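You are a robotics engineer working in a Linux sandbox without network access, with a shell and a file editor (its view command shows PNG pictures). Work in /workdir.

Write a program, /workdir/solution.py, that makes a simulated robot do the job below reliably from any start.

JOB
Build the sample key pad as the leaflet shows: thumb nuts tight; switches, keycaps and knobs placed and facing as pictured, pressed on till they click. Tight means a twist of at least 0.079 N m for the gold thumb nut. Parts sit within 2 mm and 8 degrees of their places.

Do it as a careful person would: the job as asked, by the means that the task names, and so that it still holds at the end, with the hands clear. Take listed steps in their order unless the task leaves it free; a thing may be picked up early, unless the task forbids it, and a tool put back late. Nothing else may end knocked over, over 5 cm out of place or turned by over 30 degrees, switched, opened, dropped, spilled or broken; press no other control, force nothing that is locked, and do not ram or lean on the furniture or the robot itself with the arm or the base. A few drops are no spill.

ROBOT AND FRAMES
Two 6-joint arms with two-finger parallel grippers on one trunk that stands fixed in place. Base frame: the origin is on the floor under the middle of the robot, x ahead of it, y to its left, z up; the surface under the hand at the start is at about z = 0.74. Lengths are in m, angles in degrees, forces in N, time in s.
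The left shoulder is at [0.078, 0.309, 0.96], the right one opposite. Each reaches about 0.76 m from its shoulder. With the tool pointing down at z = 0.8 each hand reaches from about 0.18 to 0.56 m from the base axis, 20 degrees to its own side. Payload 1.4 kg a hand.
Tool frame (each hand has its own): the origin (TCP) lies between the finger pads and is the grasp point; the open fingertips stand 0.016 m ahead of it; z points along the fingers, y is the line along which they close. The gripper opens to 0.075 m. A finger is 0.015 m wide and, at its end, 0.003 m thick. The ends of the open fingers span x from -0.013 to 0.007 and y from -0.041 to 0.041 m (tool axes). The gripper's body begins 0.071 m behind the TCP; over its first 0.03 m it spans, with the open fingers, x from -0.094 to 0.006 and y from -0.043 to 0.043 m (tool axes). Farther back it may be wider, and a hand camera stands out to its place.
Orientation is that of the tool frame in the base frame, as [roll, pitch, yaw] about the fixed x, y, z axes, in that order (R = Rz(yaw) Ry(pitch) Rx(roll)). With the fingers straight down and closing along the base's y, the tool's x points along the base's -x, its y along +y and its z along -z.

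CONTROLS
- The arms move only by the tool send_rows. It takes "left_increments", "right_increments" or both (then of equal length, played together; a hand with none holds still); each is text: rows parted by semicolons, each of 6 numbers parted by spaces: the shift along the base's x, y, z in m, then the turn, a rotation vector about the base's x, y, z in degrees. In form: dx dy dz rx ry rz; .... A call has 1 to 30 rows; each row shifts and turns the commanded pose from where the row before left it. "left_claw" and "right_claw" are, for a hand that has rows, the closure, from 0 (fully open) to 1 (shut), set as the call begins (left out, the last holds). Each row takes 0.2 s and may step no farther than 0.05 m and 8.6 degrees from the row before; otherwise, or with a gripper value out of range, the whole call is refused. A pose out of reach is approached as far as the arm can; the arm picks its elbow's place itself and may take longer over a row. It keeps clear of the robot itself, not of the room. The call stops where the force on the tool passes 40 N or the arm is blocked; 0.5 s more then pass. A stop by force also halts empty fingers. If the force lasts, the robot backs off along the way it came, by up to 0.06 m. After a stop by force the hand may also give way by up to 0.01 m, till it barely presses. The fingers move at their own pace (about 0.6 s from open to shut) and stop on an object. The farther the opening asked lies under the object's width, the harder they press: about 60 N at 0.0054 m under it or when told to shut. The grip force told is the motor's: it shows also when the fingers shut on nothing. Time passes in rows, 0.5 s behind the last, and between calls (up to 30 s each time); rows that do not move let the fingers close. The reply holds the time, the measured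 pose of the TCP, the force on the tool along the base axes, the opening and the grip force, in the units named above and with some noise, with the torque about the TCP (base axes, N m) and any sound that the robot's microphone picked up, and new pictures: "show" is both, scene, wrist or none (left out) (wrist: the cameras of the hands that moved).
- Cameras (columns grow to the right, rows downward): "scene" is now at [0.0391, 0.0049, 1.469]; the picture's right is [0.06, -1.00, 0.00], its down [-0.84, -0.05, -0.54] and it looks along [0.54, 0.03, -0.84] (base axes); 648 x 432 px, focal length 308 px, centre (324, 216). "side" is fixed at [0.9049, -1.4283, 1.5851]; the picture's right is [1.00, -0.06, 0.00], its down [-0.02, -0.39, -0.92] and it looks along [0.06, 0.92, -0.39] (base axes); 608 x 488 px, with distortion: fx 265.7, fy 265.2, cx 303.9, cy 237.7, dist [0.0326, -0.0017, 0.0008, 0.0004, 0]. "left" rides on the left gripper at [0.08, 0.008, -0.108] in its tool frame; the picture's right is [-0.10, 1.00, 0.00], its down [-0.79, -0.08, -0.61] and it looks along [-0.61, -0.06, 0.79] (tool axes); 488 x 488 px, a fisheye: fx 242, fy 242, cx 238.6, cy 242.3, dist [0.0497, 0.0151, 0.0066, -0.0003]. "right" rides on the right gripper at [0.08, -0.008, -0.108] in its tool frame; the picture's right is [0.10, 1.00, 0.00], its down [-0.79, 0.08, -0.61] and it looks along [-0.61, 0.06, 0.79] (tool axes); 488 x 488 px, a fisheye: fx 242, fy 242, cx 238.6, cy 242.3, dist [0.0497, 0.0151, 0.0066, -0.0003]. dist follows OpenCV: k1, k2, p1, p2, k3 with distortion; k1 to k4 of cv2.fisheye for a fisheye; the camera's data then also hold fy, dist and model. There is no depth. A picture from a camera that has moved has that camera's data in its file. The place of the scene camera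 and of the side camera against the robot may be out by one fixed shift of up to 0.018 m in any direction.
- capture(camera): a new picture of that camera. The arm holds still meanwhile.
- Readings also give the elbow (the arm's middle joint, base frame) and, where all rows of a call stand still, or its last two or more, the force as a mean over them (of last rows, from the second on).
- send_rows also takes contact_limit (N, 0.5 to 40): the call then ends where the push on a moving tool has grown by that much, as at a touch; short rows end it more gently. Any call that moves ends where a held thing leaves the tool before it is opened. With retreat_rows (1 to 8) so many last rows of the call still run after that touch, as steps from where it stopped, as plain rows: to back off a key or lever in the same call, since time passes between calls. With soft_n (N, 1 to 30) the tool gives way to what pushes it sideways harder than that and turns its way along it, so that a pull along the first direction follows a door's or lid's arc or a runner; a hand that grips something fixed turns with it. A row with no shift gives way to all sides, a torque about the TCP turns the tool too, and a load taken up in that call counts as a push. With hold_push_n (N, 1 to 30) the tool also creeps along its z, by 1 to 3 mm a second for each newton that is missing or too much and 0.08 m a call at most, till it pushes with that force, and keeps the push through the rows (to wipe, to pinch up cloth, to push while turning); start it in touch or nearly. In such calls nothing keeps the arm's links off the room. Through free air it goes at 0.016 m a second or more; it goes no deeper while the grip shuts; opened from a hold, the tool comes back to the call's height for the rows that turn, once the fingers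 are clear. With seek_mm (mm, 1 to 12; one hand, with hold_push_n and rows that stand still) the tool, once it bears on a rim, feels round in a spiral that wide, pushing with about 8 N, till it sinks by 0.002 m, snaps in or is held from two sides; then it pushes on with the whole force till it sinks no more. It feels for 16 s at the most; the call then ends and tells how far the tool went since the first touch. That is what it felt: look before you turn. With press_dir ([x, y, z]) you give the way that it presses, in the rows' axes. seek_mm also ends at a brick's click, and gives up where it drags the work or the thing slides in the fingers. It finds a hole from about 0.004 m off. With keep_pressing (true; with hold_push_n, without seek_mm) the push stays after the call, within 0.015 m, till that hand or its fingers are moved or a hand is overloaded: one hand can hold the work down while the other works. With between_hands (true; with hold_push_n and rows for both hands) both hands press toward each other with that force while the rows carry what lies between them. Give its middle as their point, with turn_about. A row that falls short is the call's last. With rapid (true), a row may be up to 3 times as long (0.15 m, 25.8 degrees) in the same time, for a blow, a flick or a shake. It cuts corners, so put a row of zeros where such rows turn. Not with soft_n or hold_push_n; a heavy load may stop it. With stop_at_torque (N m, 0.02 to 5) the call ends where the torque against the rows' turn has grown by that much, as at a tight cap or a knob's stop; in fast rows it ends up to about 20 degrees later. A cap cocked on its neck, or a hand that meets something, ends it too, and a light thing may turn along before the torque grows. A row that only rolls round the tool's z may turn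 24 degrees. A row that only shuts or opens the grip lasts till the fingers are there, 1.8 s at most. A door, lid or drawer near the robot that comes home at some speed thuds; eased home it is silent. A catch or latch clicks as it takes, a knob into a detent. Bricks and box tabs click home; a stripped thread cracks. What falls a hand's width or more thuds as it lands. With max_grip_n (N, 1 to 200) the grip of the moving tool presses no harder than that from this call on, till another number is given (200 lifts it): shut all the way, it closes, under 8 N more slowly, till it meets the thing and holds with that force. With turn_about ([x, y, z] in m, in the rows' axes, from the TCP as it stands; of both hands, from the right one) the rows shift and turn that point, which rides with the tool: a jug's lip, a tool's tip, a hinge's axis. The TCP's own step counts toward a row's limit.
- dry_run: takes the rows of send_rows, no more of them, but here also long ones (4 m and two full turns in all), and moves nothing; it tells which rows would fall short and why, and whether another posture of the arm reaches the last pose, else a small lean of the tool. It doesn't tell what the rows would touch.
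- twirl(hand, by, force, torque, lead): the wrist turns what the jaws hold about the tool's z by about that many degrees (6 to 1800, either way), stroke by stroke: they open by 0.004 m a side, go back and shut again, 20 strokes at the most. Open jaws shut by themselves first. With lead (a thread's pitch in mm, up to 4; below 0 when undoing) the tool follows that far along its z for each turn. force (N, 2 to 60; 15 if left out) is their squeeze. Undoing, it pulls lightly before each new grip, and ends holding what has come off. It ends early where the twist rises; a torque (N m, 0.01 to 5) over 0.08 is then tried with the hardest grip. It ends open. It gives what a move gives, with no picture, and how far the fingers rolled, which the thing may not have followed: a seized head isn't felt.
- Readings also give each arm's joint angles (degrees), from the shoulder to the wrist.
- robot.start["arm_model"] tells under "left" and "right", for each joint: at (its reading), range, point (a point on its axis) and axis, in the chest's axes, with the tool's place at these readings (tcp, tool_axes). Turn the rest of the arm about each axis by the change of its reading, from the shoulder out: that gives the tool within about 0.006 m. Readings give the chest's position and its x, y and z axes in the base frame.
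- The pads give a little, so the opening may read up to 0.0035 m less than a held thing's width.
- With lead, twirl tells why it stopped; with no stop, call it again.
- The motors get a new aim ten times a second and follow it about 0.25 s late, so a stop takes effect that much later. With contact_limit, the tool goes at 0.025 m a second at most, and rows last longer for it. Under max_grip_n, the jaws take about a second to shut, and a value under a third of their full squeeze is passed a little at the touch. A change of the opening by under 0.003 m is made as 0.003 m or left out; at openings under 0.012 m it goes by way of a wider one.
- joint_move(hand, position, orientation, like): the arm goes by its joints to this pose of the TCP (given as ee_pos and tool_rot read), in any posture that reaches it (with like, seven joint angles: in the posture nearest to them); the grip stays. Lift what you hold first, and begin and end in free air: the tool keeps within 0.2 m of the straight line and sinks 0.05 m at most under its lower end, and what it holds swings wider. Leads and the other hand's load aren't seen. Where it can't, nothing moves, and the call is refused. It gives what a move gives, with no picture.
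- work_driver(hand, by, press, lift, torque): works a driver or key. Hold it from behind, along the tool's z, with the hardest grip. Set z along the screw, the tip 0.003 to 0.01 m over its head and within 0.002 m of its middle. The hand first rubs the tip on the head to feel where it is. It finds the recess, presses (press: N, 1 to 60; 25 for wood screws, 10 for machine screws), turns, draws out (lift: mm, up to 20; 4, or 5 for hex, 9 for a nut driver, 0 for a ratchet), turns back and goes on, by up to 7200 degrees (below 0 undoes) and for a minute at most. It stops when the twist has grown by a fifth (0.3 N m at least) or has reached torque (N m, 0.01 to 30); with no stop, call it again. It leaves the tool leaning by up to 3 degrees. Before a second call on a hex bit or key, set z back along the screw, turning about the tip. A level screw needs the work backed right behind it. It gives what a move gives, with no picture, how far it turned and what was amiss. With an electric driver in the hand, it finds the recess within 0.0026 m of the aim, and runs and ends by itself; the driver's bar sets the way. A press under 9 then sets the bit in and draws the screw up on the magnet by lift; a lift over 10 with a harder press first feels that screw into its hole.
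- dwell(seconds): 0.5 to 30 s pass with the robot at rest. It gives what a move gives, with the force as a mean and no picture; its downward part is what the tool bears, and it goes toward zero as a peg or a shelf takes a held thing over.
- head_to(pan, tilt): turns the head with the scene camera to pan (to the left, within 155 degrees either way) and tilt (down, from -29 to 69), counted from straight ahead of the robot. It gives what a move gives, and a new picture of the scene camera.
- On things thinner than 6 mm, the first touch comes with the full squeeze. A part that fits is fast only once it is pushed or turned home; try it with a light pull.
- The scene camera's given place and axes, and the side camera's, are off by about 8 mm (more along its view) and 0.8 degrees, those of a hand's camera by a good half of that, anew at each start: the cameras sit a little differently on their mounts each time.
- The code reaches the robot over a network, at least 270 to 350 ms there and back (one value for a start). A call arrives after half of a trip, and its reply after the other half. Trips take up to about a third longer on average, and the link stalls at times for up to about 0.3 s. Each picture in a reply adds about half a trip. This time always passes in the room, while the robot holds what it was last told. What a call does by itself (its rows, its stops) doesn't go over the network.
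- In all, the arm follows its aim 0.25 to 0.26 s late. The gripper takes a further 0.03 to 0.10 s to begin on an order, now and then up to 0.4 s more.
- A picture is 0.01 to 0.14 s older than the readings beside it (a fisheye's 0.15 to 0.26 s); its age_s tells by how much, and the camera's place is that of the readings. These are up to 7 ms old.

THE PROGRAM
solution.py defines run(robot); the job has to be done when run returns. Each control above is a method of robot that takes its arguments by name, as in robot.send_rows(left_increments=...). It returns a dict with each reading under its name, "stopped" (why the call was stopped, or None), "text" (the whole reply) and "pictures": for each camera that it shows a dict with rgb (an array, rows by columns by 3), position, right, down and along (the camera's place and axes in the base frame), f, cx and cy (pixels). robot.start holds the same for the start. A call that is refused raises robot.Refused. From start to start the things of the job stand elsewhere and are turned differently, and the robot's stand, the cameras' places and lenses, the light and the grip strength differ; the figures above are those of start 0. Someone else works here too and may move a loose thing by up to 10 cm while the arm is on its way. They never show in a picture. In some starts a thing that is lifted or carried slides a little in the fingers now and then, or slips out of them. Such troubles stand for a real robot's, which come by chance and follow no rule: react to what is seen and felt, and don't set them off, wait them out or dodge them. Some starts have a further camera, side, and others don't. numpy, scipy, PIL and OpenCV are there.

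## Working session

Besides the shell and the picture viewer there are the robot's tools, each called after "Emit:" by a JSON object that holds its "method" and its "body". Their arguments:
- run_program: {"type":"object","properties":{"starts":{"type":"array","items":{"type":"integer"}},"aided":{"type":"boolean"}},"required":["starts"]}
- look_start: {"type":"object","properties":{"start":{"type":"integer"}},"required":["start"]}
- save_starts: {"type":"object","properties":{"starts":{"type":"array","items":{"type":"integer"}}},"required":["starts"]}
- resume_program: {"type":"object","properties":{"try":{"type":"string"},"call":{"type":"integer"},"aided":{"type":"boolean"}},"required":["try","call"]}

Start 0 reads:
time_s: 0.0
left_ee_pos: [0.2829, 0.4307, 0.9586]
left_tool_rot: [179.7, 0.2, -179.7]
left_ft_force: [-0.5, -0.4, 0.4]
left_ft_torque: [0.0, -0.02, 0.0]
left_width: 0.075
left_grip_force: 0.0
left_joint angles: [-26.0, 5.5, 0.0, 103.8, 70.5, 90.2, -25.8]
left_elbow: [0.101, 0.3199, 1.223]
right_ee_pos: [0.3221, -0.2264, 0.9931]
right_tool_rot: [179.6, -0.2, 180.0]
right_ft_force: [-0.6, -0.4, 0.0]
right_ft_torque: [0.02, -0.01, 0.03]
right_width: 0.075
right_grip_force: 0.1
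right_joint angles: [13.3, 9.4, 0.0, 91.5, 79.2, 89.5, 13.2]
right_elbow: [0.1208, -0.2852, 1.22]
chest position: [-0.0, 0.0001, 0.9601]
chest axes: [[1.0, 0.0, 0.0], [0.0, 1.0, 0.0], [0.0, 0.0, 1.0]]
head pan, tilt: [3.3, 57.2]
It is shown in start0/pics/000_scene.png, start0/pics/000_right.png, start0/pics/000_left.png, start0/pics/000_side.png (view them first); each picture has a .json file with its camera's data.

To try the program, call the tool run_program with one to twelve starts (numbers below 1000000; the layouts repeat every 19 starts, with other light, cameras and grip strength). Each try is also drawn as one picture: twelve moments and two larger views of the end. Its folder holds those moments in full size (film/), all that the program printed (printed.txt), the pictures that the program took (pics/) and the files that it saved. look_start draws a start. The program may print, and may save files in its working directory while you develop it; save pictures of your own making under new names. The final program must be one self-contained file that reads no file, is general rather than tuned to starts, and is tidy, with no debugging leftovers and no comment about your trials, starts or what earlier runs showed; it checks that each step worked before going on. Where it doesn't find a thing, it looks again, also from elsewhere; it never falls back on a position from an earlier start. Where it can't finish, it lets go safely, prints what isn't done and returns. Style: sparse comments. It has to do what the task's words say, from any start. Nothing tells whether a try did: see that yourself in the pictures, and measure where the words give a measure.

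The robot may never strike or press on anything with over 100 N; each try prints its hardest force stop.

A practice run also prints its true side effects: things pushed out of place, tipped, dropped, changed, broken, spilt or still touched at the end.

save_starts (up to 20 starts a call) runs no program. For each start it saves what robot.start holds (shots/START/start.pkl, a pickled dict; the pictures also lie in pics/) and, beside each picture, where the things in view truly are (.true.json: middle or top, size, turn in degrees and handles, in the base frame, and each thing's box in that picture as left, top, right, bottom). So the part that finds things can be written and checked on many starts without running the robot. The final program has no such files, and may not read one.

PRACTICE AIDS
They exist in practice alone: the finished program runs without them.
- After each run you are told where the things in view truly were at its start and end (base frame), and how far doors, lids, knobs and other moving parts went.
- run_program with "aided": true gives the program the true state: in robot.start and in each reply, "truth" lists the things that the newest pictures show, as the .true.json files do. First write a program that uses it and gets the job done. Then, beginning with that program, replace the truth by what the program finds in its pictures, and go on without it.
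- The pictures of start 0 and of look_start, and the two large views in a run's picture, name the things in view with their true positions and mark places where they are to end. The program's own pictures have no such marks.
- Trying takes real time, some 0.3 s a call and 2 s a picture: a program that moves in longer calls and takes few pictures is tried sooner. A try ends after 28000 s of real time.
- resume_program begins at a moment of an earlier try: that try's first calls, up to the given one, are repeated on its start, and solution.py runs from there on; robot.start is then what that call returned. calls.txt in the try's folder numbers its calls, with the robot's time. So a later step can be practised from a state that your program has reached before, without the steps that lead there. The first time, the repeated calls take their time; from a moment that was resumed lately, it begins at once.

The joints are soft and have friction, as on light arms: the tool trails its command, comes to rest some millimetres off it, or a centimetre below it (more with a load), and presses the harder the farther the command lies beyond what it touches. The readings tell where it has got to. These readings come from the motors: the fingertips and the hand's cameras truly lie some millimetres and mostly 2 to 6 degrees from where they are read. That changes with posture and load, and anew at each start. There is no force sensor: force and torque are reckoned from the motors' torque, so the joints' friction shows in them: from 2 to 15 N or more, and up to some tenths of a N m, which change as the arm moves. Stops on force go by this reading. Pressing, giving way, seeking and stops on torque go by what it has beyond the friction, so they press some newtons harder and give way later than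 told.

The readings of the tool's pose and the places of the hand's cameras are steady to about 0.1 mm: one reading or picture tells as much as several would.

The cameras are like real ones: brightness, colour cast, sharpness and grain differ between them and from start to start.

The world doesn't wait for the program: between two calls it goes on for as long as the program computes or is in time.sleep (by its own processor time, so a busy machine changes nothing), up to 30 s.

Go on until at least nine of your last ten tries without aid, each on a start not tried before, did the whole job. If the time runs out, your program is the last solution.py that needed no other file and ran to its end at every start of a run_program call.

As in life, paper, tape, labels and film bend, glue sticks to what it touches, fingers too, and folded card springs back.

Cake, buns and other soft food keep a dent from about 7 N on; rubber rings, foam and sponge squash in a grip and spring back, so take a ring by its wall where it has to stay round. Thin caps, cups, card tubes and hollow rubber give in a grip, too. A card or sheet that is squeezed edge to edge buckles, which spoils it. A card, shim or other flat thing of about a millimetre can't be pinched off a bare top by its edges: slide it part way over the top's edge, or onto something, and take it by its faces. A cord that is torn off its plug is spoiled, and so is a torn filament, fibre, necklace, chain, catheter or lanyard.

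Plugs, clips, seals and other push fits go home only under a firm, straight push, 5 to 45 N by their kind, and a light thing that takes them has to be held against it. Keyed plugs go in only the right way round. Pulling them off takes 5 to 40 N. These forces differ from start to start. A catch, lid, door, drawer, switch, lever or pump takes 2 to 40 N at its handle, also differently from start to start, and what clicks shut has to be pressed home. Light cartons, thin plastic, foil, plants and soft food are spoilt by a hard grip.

```bash
cd /workdir; ls -laR . | head -50; cat start0/pics/*.json; nproc; free -g; python3 -c "import cv2, scipy, numpy; print(cv2.__version__, scipy.__version__, numpy.__version__)"
```

```text
.:
total 16
drwxr-xr-x  4 agent agent 4096 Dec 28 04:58 .
drwxr-xr-x 22 root  root  4096 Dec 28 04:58 ..
drwxr-xr-x  2 agent agent 4096 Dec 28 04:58 pics
drwxr-xr-x  3 agent agent 4096 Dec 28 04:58 start0

./pics:
total 8
drwxr-xr-x 2 agent agent 4096 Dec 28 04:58 .
drwxr-xr-x 4 agent agent 4096 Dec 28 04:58 ..

./start0:
total 12
drwxr-xr-x 3 agent agent 4096 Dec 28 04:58 .
drwxr-xr-x 4 agent agent 4096 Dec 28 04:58 ..
drwxr-xr-x 2 agent agent 4096 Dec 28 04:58 pics

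./start0/pics:
total 1604
drwxr-xr-x 2 agent agent   4096 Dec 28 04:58 .
drwxr-xr-x 3 agent agent   4096 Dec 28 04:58 ..
-rw-r--r-- 1 agent agent    275 Jan  1  1970 000_left.json
-rw-r--r-- 1 agent agent 328318 Jan  1  1970 000_left.png
-rw-r--r-- 1 agent agent    274 Jan  1  1970 000_right.json
-rw-r--r-- 1 agent agent 371161 Jan  1  1970 000_right.png
-rw-r--r-- 1 agent agent    197 Jan  1  1970 000_scene.json
-rw-r--r-- 1 agent agent 468052 Jan  1  1970 000_scene.png
-rw-r--r-- 1 agent agent    277 Jan  1  1970 000_side.json
-rw-r--r-- 1 agent agent 441528 Jan  1  1970 000_side.png
{"position": [0.2034, 0.4374, 1.0666], "right": [0.0934, 0.9956, 0.0058], "down": [0.7864, -0.0774, 0.6129], "along": [0.6107, -0.0526, -0.7901], "f": 242.0, "cx": 238.6, "cy": 242.3, "fy": 242.0, "dist": [0.0497, 0.0151, 0.0066, -0.0003], "model": "fisheye", "age_s": 0.206}{"position": [0.242, -0.2344, 1.1017], "right": [-0.0974, 0.9952, 0.0082], "down": [0.7901, 0.0723, 0.6087], "along": [0.6052, 0.0657, -0.7933], "f": 242.0, "cx": 238.6, "cy": 242.3, "fy": 242.0, "dist": [0.0497, 0.0151, 0.0066, -0.0003], "model": "fisheye", "age_s": 0.235}{"position": [0.0391, 0.0049, 1.469], "right": [0.0573, -0.9984, 0.0], "down": [-0.8388, -0.0481, -0.5424], "along": [0.5415, 0.0311, -0.8401], "f": 308.1, "cx": 324.0, "cy": 216.0, "age_s": 0.096}{"position": [0.9049, -1.4283, 1.5851], "right": [0.9981, -0.0618, 0.0], "down": [-0.0242, -0.3903, -0.9204], "along": [0.0569, 0.9186, -0.3911], "f": 265.7, "cx": 303.9, "cy": 237.7, "fy": 265.2, "dist": [0.0326, -0.0017, 0.0008, 0.0004, 0], "model": "radial", "age_s": 0.086}2
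               total        used        free      shared  buff/cache   available
Mem:               3           0           3           0           0           3
Swap:              0           0           0
4.12.0 1.16.1 2.3.5
```

View /workdir/start0/pics/000_scene.png

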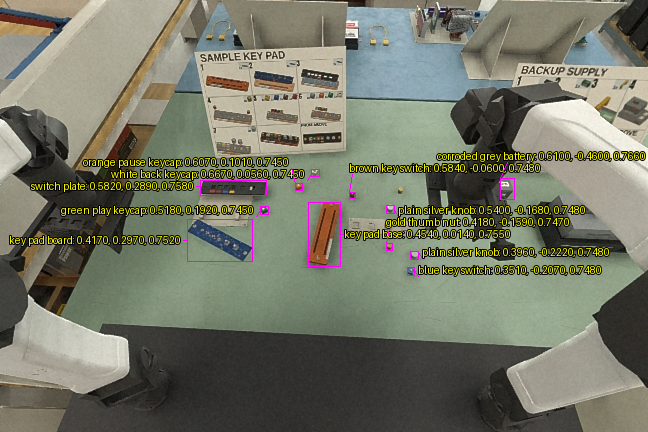

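View /workdir/start0/pics/000_right.png

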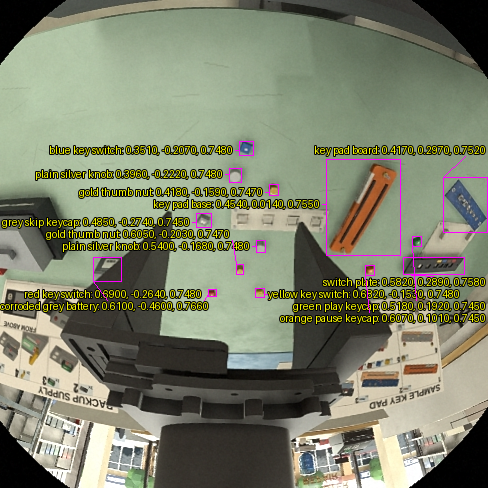

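View /workdir/start0/pics/000_left.png

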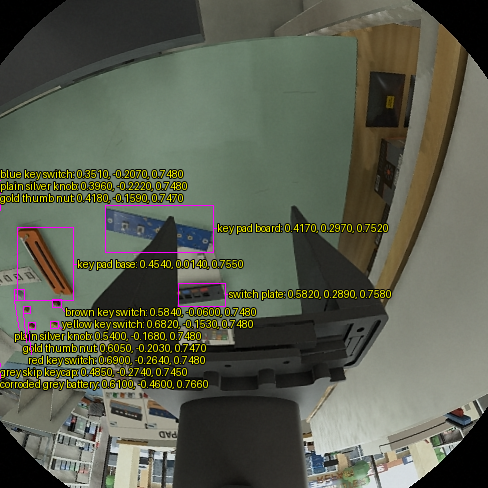

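View /workdir/start0/pics/000_side.png

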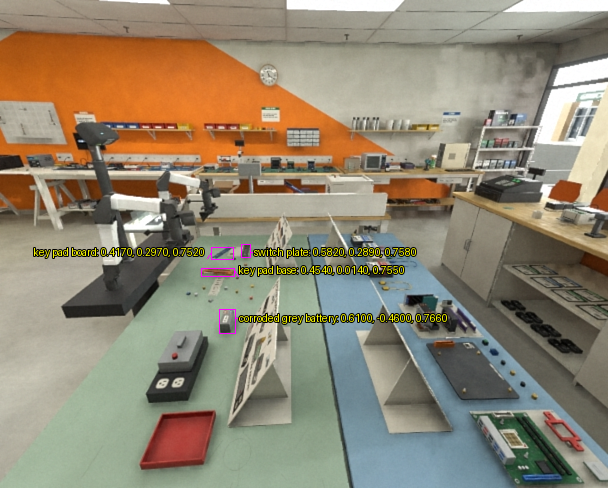

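Emit:
{"method": "save_starts", "body": {"starts": [0,1,2,3,4,5,6,7,8,9,10,11,12,13,14,15,16,17,18]}}

```text
shots/0: start.pkl, pics/000_scene.true.json, pics/000_right.true.json, pics/000_left.true.json, pics/000_side.true.json
shots/1: start.pkl, pics/000_scene.true.json, pics/000_right.true.json, pics/000_left.true.json, pics/000_side.true.json
shots/2: start.pkl, pics/000_scene.true.json, pics/000_right.true.json, pics/000_left.true.json, pics/000_side.true.json
shots/3: start.pkl, pics/000_scene.true.json, pics/000_right.true.json, pics/000_left.true.json, pics/000_side.true.json
shots/4: start.pkl, pics/000_scene.true.json, pics/000_right.true.json, pics/000_left.true.json, pics/000_side.true.json
shots/5: start.pkl, pics/000_scene.true.json, pics/000_right.true.json, pics/000_left.true.json, pics/000_side.true.json
shots/6: start.pkl, pics/000_scene.true.json, pics/000_right.true.json, pics/000_left.true.json, pics/000_side.true.json
shots/7: start.pkl, pics/000_scene.true.json, pics/000_right.true.json, pics/000_left.true.json, pics/000_side.true.json
shots/8: start.pkl, pics/000_scene.true.json, pics/000_right.true.json, pics/000_left.true.json, pics/000_side.true.json
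shots/9: start.pkl, pics/000_scene.true.json, pics/000_right.true.json, pics/000_left.true.json, pics/000_side.true.json
shots/10: start.pkl, pics/000_scene.true.json, pics/000_right.true.json, pics/000_left.true.json, pics/000_side.true.json
shots/11: start.pkl, pics/000_scene.true.json, pics/000_right.true.json, pics/000_left.true.json, pics/000_side.true.json
shots/12: start.pkl, pics/000_scene.true.json, pics/000_right.true.json, pics/000_left.true.json, pics/000_side.true.json
shots/13: start.pkl, pics/000_scene.true.json, pics/000_right.true.json, pics/000_left.true.json, pics/000_side.true.json
shots/14: start.pkl, pics/000_scene.true.json, pics/000_right.true.json, pics/000_left.true.json, pics/000_side.true.json
shots/15: start.pkl, pics/000_scene.true.json, pics/000_right.true.json, pics/000_left.true.json, pics/000_side.true.json
shots/16: start.pkl, pics/000_scene.true.json, pics/000_right.true.json, pics/000_left.true.json, pics/000_side.true.json
shots/17: start.pkl, pics/000_scene.true.json, pics/000_right.true.json, pics/000_left.true.json, pics/000_side.true.json
shots/18: start.pkl, pics/000_scene.true.json, pics/000_right.true.json, pics/000_left.true.json, pics/000_side.true.json
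```

```bash
cd /workdir; ls shots/0 shots/0/pics; cat shots/0/pics/000_scene.true.json; echo; python3 -c "
import pickle
s=pickle.load(open('shots/0/start.pkl','rb'))
for k,v in s.items():
    if k=='pictures':
        for c,p in v.items(): print(c,{a:(b if a!='rgb' else b.shape) for a,b in p.items()})
    else: print(k,repr(v))
"
```

```text
shots/0:
pics
start.pkl

shots/0/pics:
000_left.json
000_left.png
000_left.true.json
000_right.json
000_right.png
000_right.true.json
000_scene.json
000_scene.png
000_scene.true.json
000_side.json
000_side.png
000_side.true.json
{"time_s": 0.0, "things": [{"name": "key pad base", "centre": [0.454, 0.014, 0.755], "size": [0.189, 0.049, 0.03], "yaw": -9.0, "tilt": 0, "foot_top_z": [0.74, 0.77], "box": [308, 202, 340, 266]}, {"name": "key pad board", "centre": [0.417, 0.297, 0.752], "size": [0.186, 0.044, 0.02], "yaw": -115.0, "tilt": 2, "foot_top_z": [0.74, 0.765], "box": [187, 219, 252, 261]}, {"name": "switch plate", "centre": [0.582, 0.289, 0.758], "size": [0.188, 0.046, 0.005], "yaw": -89.0, "tilt": 0, "foot_top_z": [0.756, 0.761], "box": [200, 180, 266, 195]}, {"name": "gold thumb nut", "centre": [0.418, -0.159, 0.747], "size": [0.014, 0.014, 0.015], "yaw": 106.0, "tilt": 0, "foot_top_z": [0.74, 0.755], "box": [386, 243, 392, 250]}, {"name": "plain silver knob", "centre": [0.54, -0.168, 0.748], "size": [0.018, 0.018, 0.016], "yaw": -33.0, "tilt": 0, "foot_top_z": [0.74, 0.756], "box": [386, 205, 394, 213]}, {"name": "gold thumb nut", "centre": [0.605, -0.203, 0.747], "size": [0.014, 0.014, 0.015], "yaw": -24.0, "tilt": 0, "foot_top_z": [0.74, 0.755]}, {"name": "plain silver knob", "centre": [0.396, -0.222, 0.748], "size": [0.018, 0.018, 0.016], "yaw": -45.0, "tilt": 0, "foot_top_z": [0.74, 0.756], "box": [410, 251, 418, 259]},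 {"name": "red key switch", "centre": [0.69, -0.264, 0.748], "size": [0.016, 0.016, 0.015], "yaw": -80.0, "tilt": 0, "foot_top_z": [0.74, 0.755]}, {"name": "brown key switch", "centre": [0.584, -0.06, 0.748], "size": [0.016, 0.016, 0.015], "yaw": 172.0, "tilt": 0, "foot_top_z": [0.74, 0.755], "box": [349, 192, 355, 198]}, {"name": "blue key switch", "centre": [0.351, -0.207, 0.748], "size": [0.016, 0.016, 0.015], "yaw": 69.0, "tilt": 0, "foot_top_z": [0.74, 0.755], "box": [407, 267, 414, 275]}, {"name": "yellow key switch", "centre": [0.682, -0.153, 0.748], "size": [0.016, 0.016, 0.015], "yaw": 113.0, "tilt": 0, "foot_top_z": [0.74, 0.755]}, {"name": "white back keycap", "centre": [0.667, 0.056, 0.745], "size": [0.018, 0.018, 0.01], "yaw": 68.0, "tilt": 0, "foot_top_z": [0.74, 0.75], "box": [311, 169, 319, 176]}, {"name": "green play keycap", "centre": [0.518, 0.192, 0.745], "size": [0.018, 0.018, 0.01], "yaw": -55.0, "tilt": 0, "foot_top_z": [0.74, 0.75], "box": [260, 206, 268, 214]}, {"name": "orange pause keycap", "centre": [0.607, 0.101, 0.745], "size": [0.018, 0.018, 0.01], "yaw": -157.0, "tilt": 0, "foot_top_z": [0.74, 0.75], "box": [295, 183, 302, 190]}, {"name": "grey skip keycap", "centre": [0.485, -0.274, 0.745], "size": [0.018, 0.018, 0.01], "yaw": 59.0, "tilt": 0, "foot_top_z": [0.74, 0.75]}, {"name": "corroded grey battery", "centre": [0.61, -0.46, 0.766], "size": [0.097, 0.043, 0.052], "yaw": -90.0, "tilt": 0, "foot_top_z": [0.74, 0.792], "box": [500, 178, 514, 199]}]}
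stopped None
text 'time_s: 0.0\nleft_ee_pos: [0.2829, 0.4307, 0.9586]\nleft_tool_rot: [179.7, 0.2, -179.7]\nleft_ft_force: [-0.5, -0.4, 0.4]\nleft_ft_torque: [0.0, -0.02, 0.0]\nleft_width: 0.075\nleft_grip_force: 0.0\nleft_joint angles: [-26.0, 5.5, 0.0, 103.8, 70.5, 90.2, -25.8]\nleft_elbow: [0.101, 0.3199, 1.223]\nright_ee_pos: [0.3221, -0.2264, 0.9931]\nright_tool_rot: [179.6, -0.2, 180.0]\nright_ft_force: [-0.6, -0.4, 0.0]\nright_ft_torque: [0.02, -0.01, 0.03]\nright_width: 0.075\nright_grip_force: 0.1\nright_joint angles: [13.3, 9.4, 0.0, 91.5, 79.2, 89.5, 13.2]\nright_elbow: [0.1208, -0.2852, 1.22]\nchest position: [-0.0, 0.0001, 0.9601]\nchest axes: [[1.0, 0.0, 0.0], [0.0, 1.0, 0.0], [0.0, 0.0, 1.0]]\nhead pan, tilt: [3.3, 57.2]'
time_s 0.0
left_ee_pos [0.2829, 0.4307, 0.9586]
left_tool_rot [179.7, 0.2, -179.7]
left_ft_force [-0.5, -0.4, 0.4]
left_ft_torque [0.0, -0.02, 0.0]
left_width 0.075
left_grip_force 0.0
left_joint angles [-26.0, 5.5, 0.0, 103.8, 70.5, 90.2, -25.8]
left_elbow [0.101, 0.3199, 1.223]
right_ee_pos [0.3221, -0.2264, 0.9931]
right_tool_rot [179.6, -0.2, 180.0]
right_ft_force [-0.6, -0.4, 0.0]
right_ft_torque [0.02, -0.01, 0.03]
right_width 0.075
right_grip_force 0.1
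right_joint angles [13.3, 9.4, 0.0, 91.5, 79.2, 89.5, 13.2]
right_elbow [0.1208, -0.2852, 1.22]
chest position [-0.0, 0.0001, 0.9601]
chest axes [[1.0, 0.0, 0.0], [0.0, 1.0, 0.0], [0.0, 0.0, 1.0]]
head pan, tilt [3.3, 57.2]
scene {'position': array([0.0391, 0.0049, 1.469 ]), 'right': array([ 0.0573, -0.9984,  0.    ]), 'down': array([-0.8388, -0.0481, -0.5424]), 'along': array([ 0.5415,  0.0311, -0.8401]), 'f': 308.1, 'cx': 324.0, 'cy': 216.0, 'age_s': 0.096, 'rgb': (432, 648, 3)}
right {'position': array([ 0.242 , -0.2344,  1.1017]), 'right': array([-0.0974,  0.9952,  0.0082]), 'down': array([0.7901, 0.0723, 0.6087]), 'along': array([ 0.6052,  0.0657, -0.7933]), 'f': 242.0, 'cx': 238.6, 'cy': 242.3, 'fy': 242.0, 'dist': array([ 0.0497,  0.0151,  0.0066, -0.0003]), 'model': 'fisheye', 'age_s': 0.235, 'rgb': (488, 488, 3)}
left {'position': array([0.2034, 0.4374, 1.0666]), 'right': array([0.0934, 0.9956, 0.0058]), 'down': array([ 0.7864, -0.0774,  0.6129]), 'along': array([ 0.6107, -0.0526, -0.7901]), 'f': 242.0, 'cx': 238.6, 'cy': 242.3, 'fy': 242.0, 'dist': array([ 0.0497,  0.0151,  0.0066, -0.0003]), 'model': 'fisheye', 'age_s': 0.206, 'rgb': (488, 488, 3)}
side {'position': array([ 0.9049, -1.4283,  1.5851]), 'right': array([ 0.9981, -0.0618,  0.    ]), 'down': array([-0.0242, -0.3903, -0.9204]), 'along': array([ 0.0569,  0.9186, -0.3911]), 'f': 265.7, 'cx': 303.9, 'cy': 237.7, 'fy': 265.2, 'dist': array([ 0.0326, -0.0017,  0.0008,  0.0004,  0.    ]), 'model': 'radial', 'age_s': 0.086, 'rgb': (488, 608, 3)}
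arm_model {'left': {'at': [-26.03, 5.47, 0.01, 103.75, 70.49, 90.2, -25.76], 'range': [[-148.0, 173.0], [-88.0, 118.0], [0.0, 0.0], [2.0, 175.0], [-88.0, 88.0], [2.0, 178.0], [-118.0, 118.0]], 'point': [[0.06, 0.3, -0.0409], [0.078, 0.3088, 0.0], [0.078, 0.3088, 0.0], [0.1006, 0.3198, 0.2628], [0.3262, 0.43, 0.2388], [0.362, 0.4475, 0.165], [0.3267, 0.4304, 0.1295]], 'axis': [[0.0, 0.0, -1.0], [-0.4388, 0.8986, 0.0], [0.0, 0.0, 0.0], [-0.4388, 0.8986, 0.0], [-0.4388, 0.8986, 0.0], [0.8986, 0.4388, 0.0051], [-0.003, -0.0054, 1.0]], 'slides': [False, False, False, False, False, False, False], 'tcp': [0.283, 0.4309, -0.0016], 'tool_axes': [[-1.0, -0.0047, -0.0031], [-0.0047, 1.0, 0.0054], [0.003, 0.0054, -1.0]]}, 'right': {'at': [13.28, 9.38, 0.0, 91.49, 79.22, 89.55, 13.24], 'range': [[-148.0, 173.0], [-88.0, 118.0], [0.0, 0.0], [2.0, 175.0], [-88.0, 88.0], [2.0, 178.0], [-118.0, 118.0]], 'point': [[0.06, -0.3, -0.0409], [0.0795, -0.2954, 0.0], [0.0795, -0.2954, 0.0], [0.1213, -0.2855, 0.2605], [0.3665, -0.2276, 0.2732], [0.4048, -0.2186, 0.1991], [0.3663, -0.2274, 0.1639]], 'axis': [[0.0, 0.0, 1.0], [-0.2297, 0.9733, 0.0], [0.0, 0.0, 0.0], [-0.2297, 0.9733, 0.0], [-0.2297, 0.9733, 0.0], [-0.9733, -0.2297, 0.0017], [-0.0035, 0.0073, -1.0]], 'slides': [False, False, False, False, False, False, False], 'tcp': [0.3218, -0.2265, 0.033], 'tool_axes': [[-1.0, -0.0006, 0.0035], [-0.0006, 1.0, 0.0073], [-0.0035, 0.0073, -1.0]]}}
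```

```bash
cd /workdir; mkdir -p v; python3 -c "
import pickle,cv2,numpy as np
ims=[];lf=[]
for i in range(19):
    s=pickle.load(open(f'shots/{i}/start.pkl','rb'))
    im=s['pictures']['scene']['rgb'][:,:,::-1].copy()
    cv2.putText(im,str(i),(5,420),0,1,(0,255,255),2)
    ims.append(im)
ims.append(ims[0]*0)
for k in range(0,20,6):
    g=ims[k:k+6]
    while len(g)<6: g.append(ims[0]*0)
    cv2.imwrite(f'v/sc{k}.png',np.vstack([np.hstack(g[0:2]),np.hstack(g[2:4]),np.hstack(g[4:6])]))
s=pickle.load(open('shots/0/start.pkl','rb'))
im=s['pictures']['scene']['rgb'][:,:,::-1]
cv2.imwrite('v/a.png',cv2.resize(im[35:295,175:445],None,fx=5,fy=5,interpolation=cv2.INTER_CUBIC))
"
```

```text
(no output)
```

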